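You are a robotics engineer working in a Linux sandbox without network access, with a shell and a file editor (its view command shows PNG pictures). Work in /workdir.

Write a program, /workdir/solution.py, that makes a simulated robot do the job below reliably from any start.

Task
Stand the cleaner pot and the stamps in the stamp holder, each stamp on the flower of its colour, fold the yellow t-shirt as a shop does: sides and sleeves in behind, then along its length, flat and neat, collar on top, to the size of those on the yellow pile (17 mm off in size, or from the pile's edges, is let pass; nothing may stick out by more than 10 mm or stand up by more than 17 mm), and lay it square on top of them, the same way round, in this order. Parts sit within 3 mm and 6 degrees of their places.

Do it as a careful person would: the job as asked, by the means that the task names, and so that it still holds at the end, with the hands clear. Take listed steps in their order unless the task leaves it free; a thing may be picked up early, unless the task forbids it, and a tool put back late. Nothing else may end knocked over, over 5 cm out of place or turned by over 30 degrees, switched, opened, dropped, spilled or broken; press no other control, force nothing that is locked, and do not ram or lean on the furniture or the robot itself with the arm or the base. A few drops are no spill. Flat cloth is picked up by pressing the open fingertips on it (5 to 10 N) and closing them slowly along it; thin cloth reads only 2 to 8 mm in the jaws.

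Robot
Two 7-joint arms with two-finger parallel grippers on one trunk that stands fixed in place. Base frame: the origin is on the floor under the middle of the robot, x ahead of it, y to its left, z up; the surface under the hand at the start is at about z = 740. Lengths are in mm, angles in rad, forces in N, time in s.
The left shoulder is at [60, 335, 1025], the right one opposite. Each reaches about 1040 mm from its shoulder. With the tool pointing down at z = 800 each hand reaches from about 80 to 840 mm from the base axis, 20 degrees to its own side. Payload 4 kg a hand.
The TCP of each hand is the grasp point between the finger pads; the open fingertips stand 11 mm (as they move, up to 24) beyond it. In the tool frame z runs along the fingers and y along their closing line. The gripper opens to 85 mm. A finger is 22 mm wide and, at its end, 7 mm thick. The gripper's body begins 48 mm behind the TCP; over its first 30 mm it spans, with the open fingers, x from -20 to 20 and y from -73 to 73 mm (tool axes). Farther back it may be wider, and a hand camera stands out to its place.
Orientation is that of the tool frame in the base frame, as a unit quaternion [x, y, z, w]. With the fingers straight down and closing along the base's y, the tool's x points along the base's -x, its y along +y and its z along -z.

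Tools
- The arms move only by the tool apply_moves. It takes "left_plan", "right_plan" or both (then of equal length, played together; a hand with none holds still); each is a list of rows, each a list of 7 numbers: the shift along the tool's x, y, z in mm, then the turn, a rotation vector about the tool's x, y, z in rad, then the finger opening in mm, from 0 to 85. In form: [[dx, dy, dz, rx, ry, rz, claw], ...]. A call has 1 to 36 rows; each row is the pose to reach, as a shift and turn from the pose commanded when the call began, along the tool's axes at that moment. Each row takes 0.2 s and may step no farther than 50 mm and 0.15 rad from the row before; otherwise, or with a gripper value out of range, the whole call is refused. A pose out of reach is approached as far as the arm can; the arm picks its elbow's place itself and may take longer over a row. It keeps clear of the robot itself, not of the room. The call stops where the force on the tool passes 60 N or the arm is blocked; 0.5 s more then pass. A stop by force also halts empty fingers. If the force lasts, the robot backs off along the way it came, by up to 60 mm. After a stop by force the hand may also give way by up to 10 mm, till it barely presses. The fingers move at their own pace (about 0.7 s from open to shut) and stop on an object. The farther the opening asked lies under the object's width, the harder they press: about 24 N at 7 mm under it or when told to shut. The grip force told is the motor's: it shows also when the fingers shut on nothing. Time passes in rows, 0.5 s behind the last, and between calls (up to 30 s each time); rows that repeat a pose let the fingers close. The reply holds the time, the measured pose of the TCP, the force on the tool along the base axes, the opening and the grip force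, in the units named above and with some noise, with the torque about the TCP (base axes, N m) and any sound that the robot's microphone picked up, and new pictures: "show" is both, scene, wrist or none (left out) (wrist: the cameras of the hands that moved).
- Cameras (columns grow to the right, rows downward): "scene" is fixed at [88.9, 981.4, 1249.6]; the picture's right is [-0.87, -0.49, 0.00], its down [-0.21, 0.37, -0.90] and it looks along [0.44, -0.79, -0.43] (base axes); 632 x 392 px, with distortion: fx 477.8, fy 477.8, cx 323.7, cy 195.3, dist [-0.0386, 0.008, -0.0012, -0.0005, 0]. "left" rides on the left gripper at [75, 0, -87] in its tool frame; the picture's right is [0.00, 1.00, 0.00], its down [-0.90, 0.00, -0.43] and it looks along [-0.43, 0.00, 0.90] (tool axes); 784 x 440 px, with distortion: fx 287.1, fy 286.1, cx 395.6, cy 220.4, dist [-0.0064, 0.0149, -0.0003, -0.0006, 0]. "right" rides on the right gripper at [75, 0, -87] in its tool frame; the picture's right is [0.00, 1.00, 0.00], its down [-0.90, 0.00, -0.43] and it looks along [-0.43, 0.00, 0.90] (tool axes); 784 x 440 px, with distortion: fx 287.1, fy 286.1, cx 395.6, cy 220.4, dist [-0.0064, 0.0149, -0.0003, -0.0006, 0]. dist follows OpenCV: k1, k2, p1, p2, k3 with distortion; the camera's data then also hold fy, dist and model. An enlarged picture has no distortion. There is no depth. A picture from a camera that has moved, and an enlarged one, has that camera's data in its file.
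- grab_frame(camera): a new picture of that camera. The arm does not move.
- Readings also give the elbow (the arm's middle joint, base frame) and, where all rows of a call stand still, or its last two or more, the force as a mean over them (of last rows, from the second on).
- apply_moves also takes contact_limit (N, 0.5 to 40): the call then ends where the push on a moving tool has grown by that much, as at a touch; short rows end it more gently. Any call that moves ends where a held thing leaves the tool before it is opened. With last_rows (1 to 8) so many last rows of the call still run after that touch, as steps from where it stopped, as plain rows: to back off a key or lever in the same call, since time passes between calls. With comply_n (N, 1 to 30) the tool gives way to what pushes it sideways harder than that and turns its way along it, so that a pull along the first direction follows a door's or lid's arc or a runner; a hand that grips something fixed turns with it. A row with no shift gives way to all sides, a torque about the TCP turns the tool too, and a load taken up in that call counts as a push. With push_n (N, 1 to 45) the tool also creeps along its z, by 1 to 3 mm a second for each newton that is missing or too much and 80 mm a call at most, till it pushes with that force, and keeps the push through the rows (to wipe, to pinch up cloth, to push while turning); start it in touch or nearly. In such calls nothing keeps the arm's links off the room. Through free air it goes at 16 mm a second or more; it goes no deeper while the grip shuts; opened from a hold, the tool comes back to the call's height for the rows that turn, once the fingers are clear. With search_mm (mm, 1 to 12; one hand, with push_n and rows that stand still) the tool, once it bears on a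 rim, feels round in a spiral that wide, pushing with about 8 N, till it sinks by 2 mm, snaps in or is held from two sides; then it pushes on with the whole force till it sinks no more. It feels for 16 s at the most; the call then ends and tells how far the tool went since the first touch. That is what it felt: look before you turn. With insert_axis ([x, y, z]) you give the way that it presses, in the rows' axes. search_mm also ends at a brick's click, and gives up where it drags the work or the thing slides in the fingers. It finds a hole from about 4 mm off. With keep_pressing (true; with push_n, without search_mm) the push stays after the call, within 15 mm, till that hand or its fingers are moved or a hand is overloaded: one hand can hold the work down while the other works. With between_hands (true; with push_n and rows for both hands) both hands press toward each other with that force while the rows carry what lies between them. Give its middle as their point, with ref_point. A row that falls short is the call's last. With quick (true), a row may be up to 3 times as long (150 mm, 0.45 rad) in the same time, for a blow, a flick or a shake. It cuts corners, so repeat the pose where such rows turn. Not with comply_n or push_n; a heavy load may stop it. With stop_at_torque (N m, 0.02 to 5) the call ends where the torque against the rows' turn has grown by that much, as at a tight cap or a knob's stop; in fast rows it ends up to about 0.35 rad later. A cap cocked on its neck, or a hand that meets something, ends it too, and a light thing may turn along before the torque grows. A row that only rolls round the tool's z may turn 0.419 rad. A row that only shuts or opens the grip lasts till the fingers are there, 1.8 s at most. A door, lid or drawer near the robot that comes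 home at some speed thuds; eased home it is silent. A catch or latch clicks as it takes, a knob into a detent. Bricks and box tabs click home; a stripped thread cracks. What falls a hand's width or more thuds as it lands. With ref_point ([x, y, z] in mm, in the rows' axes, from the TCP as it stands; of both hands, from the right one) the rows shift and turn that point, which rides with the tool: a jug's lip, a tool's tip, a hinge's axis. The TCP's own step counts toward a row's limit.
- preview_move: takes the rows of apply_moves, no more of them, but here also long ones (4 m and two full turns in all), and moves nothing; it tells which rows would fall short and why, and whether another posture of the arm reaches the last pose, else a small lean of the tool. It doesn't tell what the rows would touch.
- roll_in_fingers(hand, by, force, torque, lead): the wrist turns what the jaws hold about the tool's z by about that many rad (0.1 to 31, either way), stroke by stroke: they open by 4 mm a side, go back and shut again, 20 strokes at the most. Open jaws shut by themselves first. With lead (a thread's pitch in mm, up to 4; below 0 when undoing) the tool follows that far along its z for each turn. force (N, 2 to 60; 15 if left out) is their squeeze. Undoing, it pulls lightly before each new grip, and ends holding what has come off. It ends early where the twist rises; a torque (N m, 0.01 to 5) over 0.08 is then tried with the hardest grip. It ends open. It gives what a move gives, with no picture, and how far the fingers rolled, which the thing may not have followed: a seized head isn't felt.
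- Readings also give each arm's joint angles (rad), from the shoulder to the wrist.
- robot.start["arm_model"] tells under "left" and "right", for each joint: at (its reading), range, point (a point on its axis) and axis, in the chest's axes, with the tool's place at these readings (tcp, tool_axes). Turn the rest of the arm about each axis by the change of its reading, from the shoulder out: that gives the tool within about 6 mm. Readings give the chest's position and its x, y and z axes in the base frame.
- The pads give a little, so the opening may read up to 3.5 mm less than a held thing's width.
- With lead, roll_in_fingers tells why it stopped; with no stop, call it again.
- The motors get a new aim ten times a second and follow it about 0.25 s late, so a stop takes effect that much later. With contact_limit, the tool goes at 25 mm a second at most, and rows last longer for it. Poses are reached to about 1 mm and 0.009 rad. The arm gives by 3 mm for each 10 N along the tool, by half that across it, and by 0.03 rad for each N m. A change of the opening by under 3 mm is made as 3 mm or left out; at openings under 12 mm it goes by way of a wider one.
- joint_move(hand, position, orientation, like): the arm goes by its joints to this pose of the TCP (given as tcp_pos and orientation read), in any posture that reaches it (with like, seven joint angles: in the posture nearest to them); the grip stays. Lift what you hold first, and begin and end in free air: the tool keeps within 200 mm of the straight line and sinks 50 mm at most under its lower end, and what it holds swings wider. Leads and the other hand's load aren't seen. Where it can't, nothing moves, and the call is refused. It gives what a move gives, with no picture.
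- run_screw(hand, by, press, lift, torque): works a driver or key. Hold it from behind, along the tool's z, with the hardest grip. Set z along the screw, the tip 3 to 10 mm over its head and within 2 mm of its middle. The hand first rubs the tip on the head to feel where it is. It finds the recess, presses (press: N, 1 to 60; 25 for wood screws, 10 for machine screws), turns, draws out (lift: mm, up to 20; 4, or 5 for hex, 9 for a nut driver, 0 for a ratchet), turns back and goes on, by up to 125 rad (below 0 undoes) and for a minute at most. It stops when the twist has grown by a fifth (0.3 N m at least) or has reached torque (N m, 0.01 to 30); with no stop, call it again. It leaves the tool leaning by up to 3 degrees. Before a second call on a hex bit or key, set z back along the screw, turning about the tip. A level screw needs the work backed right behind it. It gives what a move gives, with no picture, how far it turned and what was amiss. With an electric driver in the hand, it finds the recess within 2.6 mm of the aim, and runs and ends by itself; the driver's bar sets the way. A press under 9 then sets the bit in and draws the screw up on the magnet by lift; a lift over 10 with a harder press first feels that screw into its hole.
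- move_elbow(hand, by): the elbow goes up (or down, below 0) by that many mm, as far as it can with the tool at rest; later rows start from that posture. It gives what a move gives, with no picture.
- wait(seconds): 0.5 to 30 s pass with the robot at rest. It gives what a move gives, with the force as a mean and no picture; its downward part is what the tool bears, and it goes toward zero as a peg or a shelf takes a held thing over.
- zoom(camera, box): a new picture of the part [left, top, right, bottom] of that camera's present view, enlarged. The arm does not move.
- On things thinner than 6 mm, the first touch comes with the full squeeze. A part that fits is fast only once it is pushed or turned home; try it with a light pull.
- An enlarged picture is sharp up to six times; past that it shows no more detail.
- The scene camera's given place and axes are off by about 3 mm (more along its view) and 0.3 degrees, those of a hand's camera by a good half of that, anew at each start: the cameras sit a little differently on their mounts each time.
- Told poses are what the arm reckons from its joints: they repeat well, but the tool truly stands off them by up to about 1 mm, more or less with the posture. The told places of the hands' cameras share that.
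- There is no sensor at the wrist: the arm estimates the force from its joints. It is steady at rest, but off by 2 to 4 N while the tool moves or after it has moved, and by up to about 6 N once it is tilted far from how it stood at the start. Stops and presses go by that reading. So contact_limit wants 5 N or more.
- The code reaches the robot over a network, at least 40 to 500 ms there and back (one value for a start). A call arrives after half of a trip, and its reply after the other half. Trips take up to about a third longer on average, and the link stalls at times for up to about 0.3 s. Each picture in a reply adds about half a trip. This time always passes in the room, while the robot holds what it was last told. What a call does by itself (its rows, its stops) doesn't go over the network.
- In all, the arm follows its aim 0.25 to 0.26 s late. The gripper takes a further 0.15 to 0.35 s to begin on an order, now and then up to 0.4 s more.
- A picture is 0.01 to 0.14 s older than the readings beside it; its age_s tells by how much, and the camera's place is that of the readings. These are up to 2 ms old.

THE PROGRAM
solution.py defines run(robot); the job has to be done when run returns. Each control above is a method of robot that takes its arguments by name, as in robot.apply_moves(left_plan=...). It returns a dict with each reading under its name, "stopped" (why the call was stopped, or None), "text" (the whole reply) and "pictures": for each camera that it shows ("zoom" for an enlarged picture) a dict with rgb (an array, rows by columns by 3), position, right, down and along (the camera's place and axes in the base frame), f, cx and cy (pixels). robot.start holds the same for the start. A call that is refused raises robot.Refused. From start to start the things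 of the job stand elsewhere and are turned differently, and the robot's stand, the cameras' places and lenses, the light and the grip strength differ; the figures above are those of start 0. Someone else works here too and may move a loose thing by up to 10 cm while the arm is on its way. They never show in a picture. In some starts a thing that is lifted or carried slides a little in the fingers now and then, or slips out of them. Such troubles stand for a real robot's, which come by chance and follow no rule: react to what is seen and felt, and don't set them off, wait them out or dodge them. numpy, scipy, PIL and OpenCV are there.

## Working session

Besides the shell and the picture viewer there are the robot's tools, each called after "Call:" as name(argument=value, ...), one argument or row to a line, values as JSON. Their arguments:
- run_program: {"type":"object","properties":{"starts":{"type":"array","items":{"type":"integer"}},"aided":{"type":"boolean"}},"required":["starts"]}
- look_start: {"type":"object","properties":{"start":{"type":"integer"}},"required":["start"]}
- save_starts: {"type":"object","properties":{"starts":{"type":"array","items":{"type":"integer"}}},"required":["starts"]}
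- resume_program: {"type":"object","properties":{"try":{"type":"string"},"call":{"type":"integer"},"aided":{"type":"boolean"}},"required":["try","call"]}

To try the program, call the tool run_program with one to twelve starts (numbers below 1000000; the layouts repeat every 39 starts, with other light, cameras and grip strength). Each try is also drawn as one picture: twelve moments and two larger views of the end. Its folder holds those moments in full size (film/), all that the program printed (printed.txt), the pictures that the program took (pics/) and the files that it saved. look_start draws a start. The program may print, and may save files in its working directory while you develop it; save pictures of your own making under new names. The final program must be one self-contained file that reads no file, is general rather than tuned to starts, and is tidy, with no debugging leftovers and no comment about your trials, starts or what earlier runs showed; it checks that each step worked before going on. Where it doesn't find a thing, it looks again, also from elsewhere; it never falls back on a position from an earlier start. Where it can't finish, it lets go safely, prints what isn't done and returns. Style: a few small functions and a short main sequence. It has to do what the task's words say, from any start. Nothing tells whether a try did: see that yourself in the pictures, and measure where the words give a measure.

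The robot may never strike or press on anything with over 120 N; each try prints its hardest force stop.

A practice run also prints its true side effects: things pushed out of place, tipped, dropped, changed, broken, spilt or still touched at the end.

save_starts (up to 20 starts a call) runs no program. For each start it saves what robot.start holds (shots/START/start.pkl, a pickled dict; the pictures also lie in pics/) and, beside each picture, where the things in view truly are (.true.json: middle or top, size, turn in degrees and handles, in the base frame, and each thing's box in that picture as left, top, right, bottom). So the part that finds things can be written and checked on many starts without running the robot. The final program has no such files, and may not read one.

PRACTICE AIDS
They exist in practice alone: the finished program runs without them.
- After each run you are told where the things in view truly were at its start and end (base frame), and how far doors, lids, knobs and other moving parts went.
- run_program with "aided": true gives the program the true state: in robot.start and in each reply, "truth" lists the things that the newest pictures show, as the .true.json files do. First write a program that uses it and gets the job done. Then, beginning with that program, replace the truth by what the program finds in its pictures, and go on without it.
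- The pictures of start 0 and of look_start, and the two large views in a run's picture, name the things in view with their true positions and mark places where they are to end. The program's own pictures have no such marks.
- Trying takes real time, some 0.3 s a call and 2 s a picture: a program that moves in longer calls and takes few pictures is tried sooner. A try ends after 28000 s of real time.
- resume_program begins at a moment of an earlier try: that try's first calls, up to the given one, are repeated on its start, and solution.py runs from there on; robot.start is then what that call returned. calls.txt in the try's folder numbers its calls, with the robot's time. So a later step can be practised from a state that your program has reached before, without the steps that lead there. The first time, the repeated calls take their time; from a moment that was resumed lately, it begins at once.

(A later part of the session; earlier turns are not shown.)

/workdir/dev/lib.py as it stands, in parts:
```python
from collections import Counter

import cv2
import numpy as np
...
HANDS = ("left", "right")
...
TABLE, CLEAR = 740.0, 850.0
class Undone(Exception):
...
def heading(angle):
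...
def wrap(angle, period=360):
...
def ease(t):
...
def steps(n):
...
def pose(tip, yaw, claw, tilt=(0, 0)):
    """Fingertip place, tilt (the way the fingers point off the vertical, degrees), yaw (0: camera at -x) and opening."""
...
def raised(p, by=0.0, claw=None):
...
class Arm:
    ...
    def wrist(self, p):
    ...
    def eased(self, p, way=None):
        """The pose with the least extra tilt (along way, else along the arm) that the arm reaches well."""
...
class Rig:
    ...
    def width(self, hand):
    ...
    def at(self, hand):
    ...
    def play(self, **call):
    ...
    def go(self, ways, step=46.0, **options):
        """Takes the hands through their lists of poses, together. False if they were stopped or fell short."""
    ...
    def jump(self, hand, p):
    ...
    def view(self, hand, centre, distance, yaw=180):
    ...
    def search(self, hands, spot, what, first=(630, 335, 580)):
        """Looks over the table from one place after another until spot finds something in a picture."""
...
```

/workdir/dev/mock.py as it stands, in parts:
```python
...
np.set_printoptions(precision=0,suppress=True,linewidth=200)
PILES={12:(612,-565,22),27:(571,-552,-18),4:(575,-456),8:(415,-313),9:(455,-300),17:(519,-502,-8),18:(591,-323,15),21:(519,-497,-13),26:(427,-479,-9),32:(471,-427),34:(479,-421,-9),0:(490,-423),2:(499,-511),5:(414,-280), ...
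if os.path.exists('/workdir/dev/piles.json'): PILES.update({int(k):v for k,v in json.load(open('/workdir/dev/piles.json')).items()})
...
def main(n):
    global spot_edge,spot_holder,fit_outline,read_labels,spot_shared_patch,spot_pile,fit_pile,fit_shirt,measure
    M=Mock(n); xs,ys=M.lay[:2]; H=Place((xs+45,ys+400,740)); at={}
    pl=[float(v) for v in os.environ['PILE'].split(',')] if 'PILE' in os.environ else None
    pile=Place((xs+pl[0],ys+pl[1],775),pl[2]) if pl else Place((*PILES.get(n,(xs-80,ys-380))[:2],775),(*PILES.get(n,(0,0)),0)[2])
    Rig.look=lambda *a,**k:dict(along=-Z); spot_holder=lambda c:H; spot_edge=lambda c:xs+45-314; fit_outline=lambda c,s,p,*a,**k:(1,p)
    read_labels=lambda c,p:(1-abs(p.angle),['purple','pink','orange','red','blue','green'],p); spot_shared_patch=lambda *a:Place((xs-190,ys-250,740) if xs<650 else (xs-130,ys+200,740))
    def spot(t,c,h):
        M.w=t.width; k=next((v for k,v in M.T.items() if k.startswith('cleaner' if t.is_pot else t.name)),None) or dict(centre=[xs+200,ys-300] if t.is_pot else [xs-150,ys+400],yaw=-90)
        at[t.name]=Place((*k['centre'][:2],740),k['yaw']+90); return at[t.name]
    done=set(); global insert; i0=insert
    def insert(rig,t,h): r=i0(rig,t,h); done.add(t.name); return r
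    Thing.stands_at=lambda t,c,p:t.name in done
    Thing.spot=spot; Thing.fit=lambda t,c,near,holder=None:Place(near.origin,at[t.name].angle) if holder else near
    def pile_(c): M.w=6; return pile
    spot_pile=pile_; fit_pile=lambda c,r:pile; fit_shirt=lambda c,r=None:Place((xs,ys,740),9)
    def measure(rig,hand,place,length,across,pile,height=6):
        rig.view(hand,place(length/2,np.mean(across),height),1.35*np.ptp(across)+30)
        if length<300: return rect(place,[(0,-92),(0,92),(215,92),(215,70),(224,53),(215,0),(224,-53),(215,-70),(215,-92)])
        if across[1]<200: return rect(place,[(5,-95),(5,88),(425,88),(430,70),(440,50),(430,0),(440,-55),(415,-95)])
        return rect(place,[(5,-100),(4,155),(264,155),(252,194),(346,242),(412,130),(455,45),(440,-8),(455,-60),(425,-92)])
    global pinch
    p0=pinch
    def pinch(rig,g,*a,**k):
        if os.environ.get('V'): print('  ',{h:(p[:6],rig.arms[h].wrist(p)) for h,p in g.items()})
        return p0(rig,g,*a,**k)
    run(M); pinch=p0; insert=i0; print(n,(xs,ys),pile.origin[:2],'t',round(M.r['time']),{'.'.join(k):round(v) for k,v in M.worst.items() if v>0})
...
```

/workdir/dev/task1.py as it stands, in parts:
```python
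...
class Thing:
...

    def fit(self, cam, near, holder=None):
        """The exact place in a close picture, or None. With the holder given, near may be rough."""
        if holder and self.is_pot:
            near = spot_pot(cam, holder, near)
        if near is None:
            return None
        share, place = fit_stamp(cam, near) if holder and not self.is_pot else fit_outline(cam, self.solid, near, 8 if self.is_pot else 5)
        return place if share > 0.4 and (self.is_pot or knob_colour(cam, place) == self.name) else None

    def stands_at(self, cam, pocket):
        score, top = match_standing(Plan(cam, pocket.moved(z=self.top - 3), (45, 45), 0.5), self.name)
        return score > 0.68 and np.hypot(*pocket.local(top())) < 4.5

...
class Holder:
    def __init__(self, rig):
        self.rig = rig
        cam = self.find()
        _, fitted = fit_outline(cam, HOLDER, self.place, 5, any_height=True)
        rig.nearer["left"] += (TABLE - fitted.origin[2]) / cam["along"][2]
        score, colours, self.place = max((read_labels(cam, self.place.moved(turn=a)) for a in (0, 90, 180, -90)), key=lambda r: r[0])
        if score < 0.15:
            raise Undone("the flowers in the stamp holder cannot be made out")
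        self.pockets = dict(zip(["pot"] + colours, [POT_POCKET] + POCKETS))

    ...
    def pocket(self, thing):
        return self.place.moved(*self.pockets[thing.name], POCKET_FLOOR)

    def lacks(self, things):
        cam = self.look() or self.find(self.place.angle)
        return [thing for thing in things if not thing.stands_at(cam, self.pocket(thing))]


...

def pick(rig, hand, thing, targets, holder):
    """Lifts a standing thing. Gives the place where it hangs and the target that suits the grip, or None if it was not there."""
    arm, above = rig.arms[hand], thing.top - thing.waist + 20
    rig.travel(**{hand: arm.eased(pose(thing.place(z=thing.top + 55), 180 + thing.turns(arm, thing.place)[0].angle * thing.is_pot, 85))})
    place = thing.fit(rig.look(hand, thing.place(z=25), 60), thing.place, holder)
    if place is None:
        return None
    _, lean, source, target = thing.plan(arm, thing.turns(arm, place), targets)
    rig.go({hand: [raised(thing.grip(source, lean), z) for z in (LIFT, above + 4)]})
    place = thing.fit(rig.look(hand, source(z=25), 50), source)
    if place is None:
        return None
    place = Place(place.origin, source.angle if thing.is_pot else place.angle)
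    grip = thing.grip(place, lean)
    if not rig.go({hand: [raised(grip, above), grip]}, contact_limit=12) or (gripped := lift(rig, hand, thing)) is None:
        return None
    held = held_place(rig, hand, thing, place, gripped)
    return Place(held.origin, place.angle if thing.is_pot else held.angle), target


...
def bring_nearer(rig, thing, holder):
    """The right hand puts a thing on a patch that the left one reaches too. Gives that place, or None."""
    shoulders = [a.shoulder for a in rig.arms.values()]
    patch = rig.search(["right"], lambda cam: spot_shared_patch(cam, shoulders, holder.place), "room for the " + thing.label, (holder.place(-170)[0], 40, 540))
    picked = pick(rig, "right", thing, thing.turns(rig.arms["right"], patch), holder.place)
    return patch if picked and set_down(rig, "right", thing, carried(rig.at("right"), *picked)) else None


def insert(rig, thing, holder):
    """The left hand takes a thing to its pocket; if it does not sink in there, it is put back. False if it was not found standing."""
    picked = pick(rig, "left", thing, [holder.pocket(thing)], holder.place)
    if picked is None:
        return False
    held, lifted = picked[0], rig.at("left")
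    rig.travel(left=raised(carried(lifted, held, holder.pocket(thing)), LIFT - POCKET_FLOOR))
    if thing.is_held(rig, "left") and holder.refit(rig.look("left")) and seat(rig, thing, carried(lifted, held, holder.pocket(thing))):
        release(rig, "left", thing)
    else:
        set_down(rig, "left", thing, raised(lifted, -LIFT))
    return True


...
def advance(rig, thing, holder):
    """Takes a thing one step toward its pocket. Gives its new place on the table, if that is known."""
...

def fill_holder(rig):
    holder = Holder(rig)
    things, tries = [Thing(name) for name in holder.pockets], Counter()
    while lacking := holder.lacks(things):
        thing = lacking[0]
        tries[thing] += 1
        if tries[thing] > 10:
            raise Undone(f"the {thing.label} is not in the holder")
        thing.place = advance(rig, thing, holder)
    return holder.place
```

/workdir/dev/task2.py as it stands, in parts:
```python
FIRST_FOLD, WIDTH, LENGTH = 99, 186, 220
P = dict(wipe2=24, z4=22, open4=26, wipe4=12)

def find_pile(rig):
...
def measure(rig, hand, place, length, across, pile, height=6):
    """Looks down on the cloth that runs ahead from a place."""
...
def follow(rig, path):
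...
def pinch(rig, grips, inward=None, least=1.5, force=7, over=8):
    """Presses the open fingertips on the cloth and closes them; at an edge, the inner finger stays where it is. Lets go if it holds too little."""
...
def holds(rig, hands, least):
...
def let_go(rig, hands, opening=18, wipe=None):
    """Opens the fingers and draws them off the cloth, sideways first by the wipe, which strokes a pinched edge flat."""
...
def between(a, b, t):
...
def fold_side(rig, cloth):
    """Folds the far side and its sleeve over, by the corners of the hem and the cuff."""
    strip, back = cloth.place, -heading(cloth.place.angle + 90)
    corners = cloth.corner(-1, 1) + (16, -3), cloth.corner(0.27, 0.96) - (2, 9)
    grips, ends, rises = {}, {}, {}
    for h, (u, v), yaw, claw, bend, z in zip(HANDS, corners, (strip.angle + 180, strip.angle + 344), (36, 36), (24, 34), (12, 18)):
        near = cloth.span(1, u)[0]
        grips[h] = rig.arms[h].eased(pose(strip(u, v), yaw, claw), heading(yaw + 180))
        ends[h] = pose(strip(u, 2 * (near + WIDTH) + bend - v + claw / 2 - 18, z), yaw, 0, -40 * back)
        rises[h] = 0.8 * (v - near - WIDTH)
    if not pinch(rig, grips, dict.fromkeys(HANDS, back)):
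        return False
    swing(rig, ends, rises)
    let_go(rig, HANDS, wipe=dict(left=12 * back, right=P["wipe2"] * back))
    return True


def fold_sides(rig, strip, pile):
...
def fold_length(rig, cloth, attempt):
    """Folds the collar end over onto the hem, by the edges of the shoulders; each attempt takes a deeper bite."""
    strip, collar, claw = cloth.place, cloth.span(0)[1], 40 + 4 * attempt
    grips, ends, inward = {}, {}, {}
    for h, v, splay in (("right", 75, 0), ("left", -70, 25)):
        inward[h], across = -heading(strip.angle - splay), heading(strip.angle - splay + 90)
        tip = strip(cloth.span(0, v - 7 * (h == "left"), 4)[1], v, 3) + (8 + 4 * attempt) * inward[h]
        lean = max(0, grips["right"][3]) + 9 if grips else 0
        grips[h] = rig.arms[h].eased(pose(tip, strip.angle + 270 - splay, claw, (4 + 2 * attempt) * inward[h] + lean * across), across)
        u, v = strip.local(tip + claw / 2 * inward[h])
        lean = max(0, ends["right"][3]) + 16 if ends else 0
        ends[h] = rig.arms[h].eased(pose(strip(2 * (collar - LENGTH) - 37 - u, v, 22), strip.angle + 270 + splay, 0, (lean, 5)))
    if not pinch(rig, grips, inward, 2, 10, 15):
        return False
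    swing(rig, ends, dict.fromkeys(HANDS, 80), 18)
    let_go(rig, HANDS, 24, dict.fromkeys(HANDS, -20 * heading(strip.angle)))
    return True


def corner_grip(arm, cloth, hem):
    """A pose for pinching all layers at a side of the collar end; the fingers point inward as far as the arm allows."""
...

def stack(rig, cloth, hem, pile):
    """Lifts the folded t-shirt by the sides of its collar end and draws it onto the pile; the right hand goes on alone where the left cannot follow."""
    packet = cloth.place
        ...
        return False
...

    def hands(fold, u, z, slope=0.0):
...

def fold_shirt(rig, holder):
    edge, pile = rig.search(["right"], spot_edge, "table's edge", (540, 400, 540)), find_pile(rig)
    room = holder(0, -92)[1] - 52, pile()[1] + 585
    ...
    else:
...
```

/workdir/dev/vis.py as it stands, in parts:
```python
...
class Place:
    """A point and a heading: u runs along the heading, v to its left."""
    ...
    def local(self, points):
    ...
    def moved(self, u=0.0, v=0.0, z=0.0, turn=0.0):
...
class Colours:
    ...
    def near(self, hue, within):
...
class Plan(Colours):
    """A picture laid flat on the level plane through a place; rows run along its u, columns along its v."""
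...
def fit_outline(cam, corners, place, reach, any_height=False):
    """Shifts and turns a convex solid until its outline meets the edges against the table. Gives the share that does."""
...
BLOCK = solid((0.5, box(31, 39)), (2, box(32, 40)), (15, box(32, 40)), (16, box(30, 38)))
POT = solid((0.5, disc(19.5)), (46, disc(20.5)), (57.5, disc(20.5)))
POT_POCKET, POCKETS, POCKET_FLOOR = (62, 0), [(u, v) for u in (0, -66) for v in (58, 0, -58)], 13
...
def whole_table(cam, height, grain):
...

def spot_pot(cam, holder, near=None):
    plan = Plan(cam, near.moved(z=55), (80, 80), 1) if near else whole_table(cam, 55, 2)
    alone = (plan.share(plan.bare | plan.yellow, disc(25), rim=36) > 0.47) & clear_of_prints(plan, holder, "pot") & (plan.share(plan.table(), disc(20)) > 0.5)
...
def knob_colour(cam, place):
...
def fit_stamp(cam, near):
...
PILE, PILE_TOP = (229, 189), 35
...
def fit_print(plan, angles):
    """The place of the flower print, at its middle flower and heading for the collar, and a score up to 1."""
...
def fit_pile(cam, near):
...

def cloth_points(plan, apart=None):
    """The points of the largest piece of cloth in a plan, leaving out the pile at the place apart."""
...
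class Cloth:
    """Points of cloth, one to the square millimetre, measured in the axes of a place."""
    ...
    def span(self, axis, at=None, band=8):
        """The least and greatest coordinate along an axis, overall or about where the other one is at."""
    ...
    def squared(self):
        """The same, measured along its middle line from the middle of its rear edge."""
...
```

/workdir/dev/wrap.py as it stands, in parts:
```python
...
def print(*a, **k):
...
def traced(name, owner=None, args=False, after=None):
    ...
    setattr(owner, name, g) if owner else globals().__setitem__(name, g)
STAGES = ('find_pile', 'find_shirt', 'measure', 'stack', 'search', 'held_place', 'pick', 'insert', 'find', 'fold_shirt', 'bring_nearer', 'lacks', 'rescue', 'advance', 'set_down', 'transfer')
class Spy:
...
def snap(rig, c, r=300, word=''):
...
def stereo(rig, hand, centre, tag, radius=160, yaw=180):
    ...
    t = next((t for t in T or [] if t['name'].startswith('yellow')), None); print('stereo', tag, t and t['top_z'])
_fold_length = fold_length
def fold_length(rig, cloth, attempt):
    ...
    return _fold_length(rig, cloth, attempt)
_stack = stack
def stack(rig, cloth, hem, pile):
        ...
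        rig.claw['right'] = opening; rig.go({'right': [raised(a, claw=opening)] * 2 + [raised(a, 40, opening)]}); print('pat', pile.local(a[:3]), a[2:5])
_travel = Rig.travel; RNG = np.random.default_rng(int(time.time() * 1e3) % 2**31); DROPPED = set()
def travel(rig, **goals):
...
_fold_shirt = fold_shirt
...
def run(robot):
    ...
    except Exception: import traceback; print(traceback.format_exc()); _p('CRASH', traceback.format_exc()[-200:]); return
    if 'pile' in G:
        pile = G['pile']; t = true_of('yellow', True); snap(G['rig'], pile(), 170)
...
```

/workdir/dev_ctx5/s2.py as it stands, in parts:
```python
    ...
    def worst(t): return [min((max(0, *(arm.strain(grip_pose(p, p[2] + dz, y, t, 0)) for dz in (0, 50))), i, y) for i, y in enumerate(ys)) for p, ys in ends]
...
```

```bash
cd /workdir && python3 dev/op4.py 022 | cut -c1-200; python3 - <<'E'
p='dev/vis.py'; s=open(p).read()
s=s.replace('''def spot_pot(cam, holder, near=None):
    plan = Plan(cam, near.moved(z=55), (80, 80), 1) if near else whole_table(cam, 55, 2)''','''def spot_pot(cam, holder):
    plan = whole_table(cam, 55, 2)''')
s=s.replace("def cloth_points(plan, apart=None):","def cloth_points(plan, apart=None):")
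open(p,'w').write(s)

p='dev/task1.py'; s=open(p).read()
old=s[s.index("    def fit(self"):s.index("    def stands_at")]
new='''    def fit(self, cam, near, rough=False):
        """The exact place in a close picture, or None."""
        if self.is_pot:
            share, place = fit_outline(cam, POT, near, 13 if rough else 8)
        else:
            share, place = fit_stamp(cam, near) if rough else fit_outline(cam, BLOCK, near, 5)
        return place if share > 0.4 and (self.is_pot or knob_colour(cam, place) == self.name) else None

'''
s=s.replace(old,new)
s=s.replace("def pick(rig, hand, thing, targets, holder):","def pick(rig, hand, thing, targets):").replace("thing.place, holder)\n    if place is None","thing.place, rough=True)\n    if place is None")
s=s.replace(', patch), holder.place)',', patch))').replace('[holder.pocket(thing)], holder.place)','[holder.pocket(thing)])')
old=s[s.index("def fill_holder"):]
new='''def fill_holder(rig, holder):
    tries = Counter()
    while lacking := holder.lacks():
        thing = lacking[0]
        tries[thing] += 1
        if tries[thing] > 10:
            raise Undone(f"the {thing.label} cannot be put in its pocket")
        thing.place = advance(rig, thing, holder)
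'''
s=s.replace(old,new)
s=s.replace('''self.pockets = dict(zip(["pot"] + colours, [POT_POCKET] + POCKETS))''','''self.pockets = dict(zip(map(Thing, ["pot"] + colours), [POT_POCKET] + POCKETS))''')
s=s.replace("self.pockets[thing.name]","self.pockets[thing]").replace("def lacks(self, things):","def lacks(self):").replace("for thing in things if not","for thing in self.pockets if not")
open(p,'w').write(s)

p='dev/task2.py'; s=open(p).read()
s=s.replace('P = dict(wipe2=24, z4=22, open4=26, wipe4=12)','P = dict(v3=-70, pat=(45, 72, 25, (52, -50)))').replace('right=P["wipe2"] * back','right=24 * back')
s=s.replace('("left", -70, 25)','("left", P["v3"], 25)').replace("- 37 - u, v, 22)","- 37 - u, v + (1 if h == \"right\" else -4), 22)")
old=s[s.index("def stack("):]
new='''class Hold:
    """The folded t-shirt pinched at both sides of its collar end. Places are those of the middle of its folded edge."""

    def __init__(self, rig, packet):
        self.rig, self.arms = rig, rig.arms
        self.grips = {h: packet.local(rig.at(h)[:3]) + (0, 3 * arm.side) for h, arm in self.arms.items()}
        self.leans = {h: rig.at(h)[3:5] @ heading(packet.angle)[:2] for h in HANDS}
        self.hang = np.mean([u for u, _ in self.grips.values()])

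    def poses(self, place, u, z, slope=0.0):
        """The hands lean with the slope of the cloth, as far as that keeps the left wrist off the right shoulder."""
        front, left = heading(place.angle), heading(place.angle + 90)
        tips = {h: place(u + (at - self.hang) * np.cos(slope), v, z + (at - self.hang) * np.sin(slope)) for h, (at, v) in self.grips.items()}
        for more in np.arange(28, -13, -2) * np.sin(slope):
            poses = {h: arm.eased(pose(tips[h], place.angle + 180, 0, (max(12, self.leans[h] * np.cos(slope)) + more) * front - 14 * arm.side * left))
                     for h, arm in self.arms.items()}
            if self.arms["left"].wrist(poses["left"])[0] > 175:
                break
        return poses

    def carry(self, source, goal):
        a, b = source.moved(15, 0, self.hang + 80), goal.moved(-10, 0, self.hang + 45)
        rise = [self.poses(source, 15 + (self.hang - 10) * np.cos(t), 10 + (self.hang + 70) * np.sin(t), t) for t in steps(9) * np.pi / 2]
        return (follow(self.rig, rise) and holds(self.rig, HANDS, 5)
                and follow(self.rig, [self.poses(between(a, b, t), 0, 0, np.pi / 2) for t in ease(steps(20))]))

    def lay(self, place):
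        """Lays the hanging t-shirt down from its folded edge on and draws it straight."""
        descent = [self.poses(place, (self.hang - 35) * t - 10, self.hang + 45 - (self.hang + 15) * t, np.pi / 2 * (1 - t)) for t in np.r_[0, 0, steps(12)]]
        follow(self.rig, descent + [self.poses(place, self.hang - 45 * (1 - t), 30 - 8 * t) for t in steps(6)])

    def release(self, place, hands):
        down = self.poses(place, self.hang, 14)
        self.rig.go({h: raised(down[h], 11 * np.sin(np.radians(abs(down[h][3:5] @ heading(place.angle)[:2])))) for h in hands}, step=8)
        let_go(self.rig, hands, 30, {h: 14 * self.arms[h].side * heading(place.angle + 90) for h in hands})


def stack(rig, cloth, hem, pile):
    """Lifts the folded t-shirt by the sides of its collar end and draws it onto the pile; the right hand goes on alone where the left cannot follow."""
    if not pinch(rig, {h: corner_grip(arm, cloth, cloth.place.local(hem)[0]) for h, arm in rig.arms.items()}, None, 5, 12, 30):
        return False
    hold = Hold(rig, cloth.place)
    goals = [pile.moved(-LENGTH / 2 - 4 - 0.67 * short, 7 + 0.74 * short) for short in range(0, 100, 5)]
    goal = next((g for g in goals if np.hypot(*hold.poses(g, hold.hang, 22)["left"][3:5]) < 55), goals[-1])
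    arrived = hold.carry(cloth.place, goal)
    end = goal if arrived else cloth.place
    hold.lay(end)
    if arrived and goal is not goals[0]:
        let_go(rig, ["left"], 26, dict(left=12 * heading(goal.angle + 90)))
        rig.go({"right": hold.poses(goals[0], hold.hang, 24)["right"]}, step=8)
        hold.release(goals[0], ["right"])
    else:
        hold.release(end, HANDS)
    return arrived


def pat(rig, pile):
    """Presses the side folds of the t-shirt on the pile flat."""
    claw, side, force, stations = P["pat"]
    for v in (side, -side):
        for u in stations:
            p = rig.arms["right"].eased(pose(pile(u, v, 25), pile.angle + 90, claw))
            rig.travel(right=raised(p, 45))
            rig.go({"right": p})
            rig.play(right_plan=[[0, 0, 0, 0, 0, 0, claw]] * 10, push_n=force)


def lies_square(rig, pile):
    """Whether the top t-shirt shows its print the same way round as the pile and has its edges at the pile's."""
    cam, top = rig.view("right", pile(), 380, pile.angle + 180), pile.moved(z=22)
    cloth = Cloth(cloth_points(Plan(cam, top, (170, 150), 1)), top)
    score, flower = fit_print(Plan(cam, top.moved(-60), (80, 80), 1), range(-12, 13, 2))
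    edges = np.r_[cloth.span(0), cloth.span(1)] - np.outer(PILE, (-0.5, 0.5)).ravel()
    return score > 0.5 and np.abs(np.r_[edges, top.local(flower()) + (60, 0)]).max() < 17


def measure_folded(rig, strip, pile):
    return measure(rig, "left", strip.moved(200, turn=180), LENGTH, (-125, 125), pile, 12).squared()


def fold_in_half(rig, cloth, pile):
    for attempt in range(4):
        if fold_length(rig, cloth, attempt) and (packet := measure_folded(rig, cloth.place, pile)).span(0)[1] < LENGTH + 40:
            return packet, cloth.place
        cloth = measure(rig, "right", cloth.place, 450, (-125, 125), pile).squared()
    raise Undone("the t-shirt cannot be folded along its length")


def fold_shirt(rig, holder, pile):
    """Gives the folded t-shirt and the place of its hem."""
    edge = rig.search(["right"], spot_edge, "table's edge", (540, 400, 540))
    strip = Place((max(480, edge + 122), min(holder(0, -92)[1] - 52, max(pile()[1] + 585, 190)), TABLE), -90)
    return fold_in_half(rig, fold_sides(rig, strip, pile), pile)


def lay_on_pile(rig, packet, hem, pile):
    for _ in range(4):
        pile = fit_pile(rig.view("right", pile(), 360), pile) or find_pile(rig)
        if stack(rig, packet, hem(), pile):
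            pat(rig, pile)
            if not lies_square(rig, pile):
                raise Undone("the t-shirt does not lie square on the pile")
            return
        packet = measure_folded(rig, hem, pile)
    raise Undone("the t-shirt cannot be lifted onto the pile")


def clear_hands(rig):
    """Sets down by touch whatever the hands still hold and takes them out of the way."""
    for hand in HANDS:
        if rig.claw[hand] == 0 and rig.width(hand) > 1.5:
            rig.go({hand: raised(rig.at(hand), TABLE - rig.at(hand)[2])}, step=4, contact_limit=8)
            let_go(rig, [hand], min(rig.width(hand) + 25, 85))
    with suppress(Undone):
        rig.travel()


def run(robot):
    rig, left = Rig(robot), ["fill the stamp holder", "fold the t-shirt", "lay it on the pile"]
    try:
        for hand, arm in rig.arms.items():
            rig.jump(hand, arm.parked)
        holder = Holder(rig)
        fill_holder(rig, holder)
        left.pop(0)
        pile = find_pile(rig)
        packet, hem = fold_shirt(rig, holder.place, pile)
        left.pop(0)
        lay_on_pile(rig, packet, hem, pile)
        left = [f"stand the {thing.label} in its pocket" for thing in holder.lacks()]
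        print("Not done: " + ", ".join(left) if left else "Done.")
    except (Undone, robot.Refused) as reason:
        print(f"Not done: {', '.join(left)} ({reason})")
    clear_hands(rig)
'''
s=s.replace(old,new); open(p,'w').write(s)
p='dev/lib.py'; s=open(p).read(); s=s.replace("from collections import Counter\n","from collections import Counter\nfrom contextlib import suppress\n"); open(p,'w').write(s)

p='dev/wrap.py'; s=open(p).read()
old=s[s.index("_stack = stack"):s.index("_travel = Rig.travel")]
new='''def cloth_at(rig, tag, centre, r):
    pile = G['pile']; t = snap(rig, centre, r, 'yellow')
    if t: print(tag, pile.local(t['corners']).ravel(), 'hem', pile.local(t['own_corners'][:2]).ravel(), 'neck', pile.local(t['neck']), t['top_z'])
_stack = stack
def stack(rig, cloth, hem, pile): G['pile'] = pile; return _stack(rig, cloth, hem, pile)
_carry = Hold.carry
def carry(s, *a): r = _carry(s, *a); cloth_at(s.rig, 'hang', G['pile'](-100, 0, 90), 220); return r
Hold.carry = carry
_pat = pat
def pat(rig, pile):
    rig.travel(); cloth_at(rig, 'first', pile(), 170); _pat(rig, pile); rig.travel(); cloth_at(rig, 'patted', pile(), 170)
    if P.get('stereo'): stereo(rig, 'right', pile(0, 0, 30), 'patted')
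traced('lies_square')
'''
s=s.replace(old,new)
old=s[s.index("_fold_length = fold_length"):s.index("def cloth_at")]; s=s.replace(old,'')
s=s.replace('''def fold_shirt(rig, holder):
    if not P.get('drops'): _fold_shirt(rig, holder)''','''def fold_shirt(rig, holder, pile):
    if P.get('drops'): raise Undone('drops only')
    return _fold_shirt(rig, holder, pile)''')
s=s[:s.index("    if 'pile' in G:")]
s=s.replace("'set_down', 'transfer')","'set_down', 'transfer', 'lies_square', 'pat', 'carry', 'lay', 'fold_length', 'fold_side', 'lay_on_pile')")
open(p,'w').write(s)
p='dev/mock.py'; s=open(p).read()
s=s.replace("Thing.fit=lambda t,c,near,holder=None:Place(near.origin,at[t.name].angle) if holder else near","Thing.fit=lambda t,c,near,rough=False:Place(near.origin,at[t.name].angle) if rough else near").replace("fit_shirt,measure\n","fit_shirt,measure,lies_square\n    lies_square=lambda *a:True\n")
s=s.replace("PILES={12:","PILES={1:(558,-306,-18),3:(495,-541,23),6:(512,-522,14),10:(475,-477,-8),11:(499,-545,-22),14:(534,-474,7),16:(489,-556,15),12:").replace("5:(414,-280),7:(490,-391),13:(629,-352)","5:(414,-280,5),7:(490,-391,19),13:(629,-352,-13)")
s=s.replace("        rad=np","        if 'left_plan' in k: s.worst[where,'','wx']=max(s.worst[where,'','wx'],max(172-b[-1][0] if b[-1][1]<-100 else 0 for b in body['left']))\n        rad=np")
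open(p,'w').write(s)
E
cat > dev/var.py <<'E'
_P = ((45, 72, 25, (52, -50)), (0, 72, 15, (75, 35, -5, -55)), (45, 62, 30, (52, -50)))
VAR = {n: dict(stereo=1, pat=_P[i % 3], v3=(-70, -75)[i % 2]) for i, n in enumerate((19, 20, 21, 22, 25, 26, 28, 29, 30, 1, 5, 37))}
E
sh dev/build.sh && time python3 dev/mock.py 1 3 5 7 8 9 11 12 16 23 24 27 37 2>&1 | grep -v Done | cut -c1-300
```

```text
276 3  l aim[12. 3.1 270.3 64. ] got[8.6 -1.6 1.7] w8.1 r aim[-12. 4.9 270.3 64. ] got[-5. 3.3 2.2] w9.2 | hang [['7.3', '8.4'], ['7.3', '8.4']]
277 4  l aim[11.7 3.4 276.8 64. ] got[8.9 -1.2 1.6] w8.1 r aim[-12.7 5.5 276.8 64. ] got[-7.2 3. 3.9] w8.1 | hang [['6.7', '7.3'], ['6.7', '7.3']]
279 6  l aim[12. 3.2 270.8 64. ] got[9.1 -1.1 1.4] w13.2 r aim[-12.1 5.8 270.8 64. ] got[-7.4 4. 2.1] w8.4 | hang [['9.2', '7.6'], ['9.6', '7.6']]
281 8  l aim[11.2 13.7 273.4 64. ] got[8.4 -1. 1.9] w7.2 r aim[-13.3 22.2 273.4 64. ] got[-7.1 4.8 5.1] w8.7 | hang [['6.1', '7.2'], ['6.1', '7.2']]
282 9  l aim[10.9 14.9 274.3 64. ] got[5.8 -0.4 3. ] w8.1 r aim[-11.1 27.2 274.3 64. ] got[-3.4 7.2 7.3] w8.5 | hang [['6.9', '7.1'], ['6.9', '7.1']]
283 10  l aim[11.7 6.6 272.7 64. ] got[7.6 -0.6 1.3] w9.2 r aim[-12.5 11.4 272.7 64. ] got[-6. 4.7 3.2] w8.5 | hang [['7.8', '7.0'], ['7.8', '7.0']]
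284 11  l aim[11.9 3.4 271.7 64. ] got[7.2 -1. 1.4] w9.6 r aim[-12.2 5.6 271.7 64. ] got[-5.7 2.6 3.2] w8.1 | hang [['8.5', '6.7'], ['8.5', '6.7']]
287 14  l aim[11.8 6.4 271.8 64. ] got[6.5 -1.6 2.1] w8.0 r aim[-12.4 11.6 271.8 64. ] got[-4.3 3.5 3.2] w8.4 | hang [['7.2', '7.6'], ['7.2', '7.6']]
289 16  l aim[12. 4. 270.2 64. ] got[7.5 -2.6 0.8] w7.2 r aim[-12. 6. 270.2 64. ] got[-5.1 1.8 3. ] w10.1 | hang [['6.5', '8.3'], ['6.5', '8.3']]
290 17  l aim[11.9 3.3 271.4 64. ] got[7.9 -0.8 1. ] w8.3 r aim[-12.1 4.7 271.4 64. ] got[-5.5 3.5 2.1] w7.7 | hang [['7.2', '6.7'], ['7.2', '6.7']]
291 18  l aim[11.4 7.9 274.3 64. ] got[10.4 0.5 1.5] w7.6 r aim[-11.2 29.2 274.3 64. ] got[-6. 5.8 7.4] w9.2 | hang [['6.8', '8.0'], ['6.8', '8.0']]
1 (626, 51) [ 558. -306.] t 315 {'fold_in_half/fold_length/swing/play..near': 11, 'fold_in_half/fold_length/let_go/play..near': 7, 'fold_in_half/measure_folded/measure/view/travel/play..near': 6}
3 (576, -99) [ 495. -541.] t 313 {'lay_on_pile/stack/carry/play.left.roll': 6}
5 (526, 51) [ 414. -280.] t 287 {'fold_in_half/fold_length/swing/play..near': 13, 'fold_in_half/fold_length/let_go/play..near': 9, 'fold_in_half/measure_folded/measure/view/travel/play..near': 7}
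7 (526, 1) [ 490. -391.] t 311 {'fold_in_half/fold_length/swing/play..near': 1, 'lay_on_pile/stack/carry/play.left.roll': 4}
8 (526, 1) [ 415. -313.] t 312 {'fold_in_half/fold_length/swing/play..near': 8, 'fold_in_half/fold_length/let_go/play..near': 5, 'fold_in_half/measure_folded/measure/view/travel/play..near': 5, 'lay_on_pile/stack/carry/play.left.roll': 1}
9 (569, 41) [ 455. -300.] t 294 {'fold_in_half/fold_length/swing/play..near': 11, 'fold_in_half/fold_length/let_go/play..near': 8, 'fold_in_half/measure_folded/measure/view/travel/play..near': 7}
11 (576, -99) [ 499. -545.] t 319 {'lay_on_pile/stack/carry/play.left.roll': 6}
12 (676, -149) [ 612. -565.] t 321 {'lay_on_pile/stack/carry/play.left.roll': 5, 'lay_on_pile/stack/carry/play.left.tilt': 17, 'lay_on_pile/stack/lay/play.left.tilt': 17}
16 (576, -99) [ 489. -556.] t 291 {'advance/insert/insert/pick/play.left.strain': 7, 'advance/insert/insert/pick/lift/play.left.strain': 7, 'lay_on_pile/stack/pinch/pinch/play.right.strain': 0, 'lay_on_pile/stack/carry/play.left.roll': 6}
23 (726, -149) [ 656. -569.] t 318 {'lay_on_pile/stack/carry/play.left.roll': 2, 'lay_on_pile/stack/carry/play.left.tilt': 9, 'lay_on_pile/stack/lay/play.left.tilt': 9, 'lay_on_pile/stack/let_go/play.left.strain': 6, 'lay_on_pile/pat/travel/play.left.strain': 9}
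24 (676, -99) [ 636. -485.] t 323 {'lay_on_pile/stack/carry/play.left.roll': 2}
27 (626, -149) [ 571. -552.] t 327 {'lay_on_pile/stack/carry/play.left.roll': 8}
37 (676, 51) [ 564. -310.] t 315 {'fold_sides/turn_over/pinch/pinch/travel/play..near': 6, 'fold_in_half/fold_length/swing/play..near': 11, 'fold_in_half/fold_length/let_go/play..near': 6, 'fold_in_half/measure_folded/measure/view/travel/play..near': 4}
real	0m15.076s
user	0m15.106s
sys	0m0.094s
```

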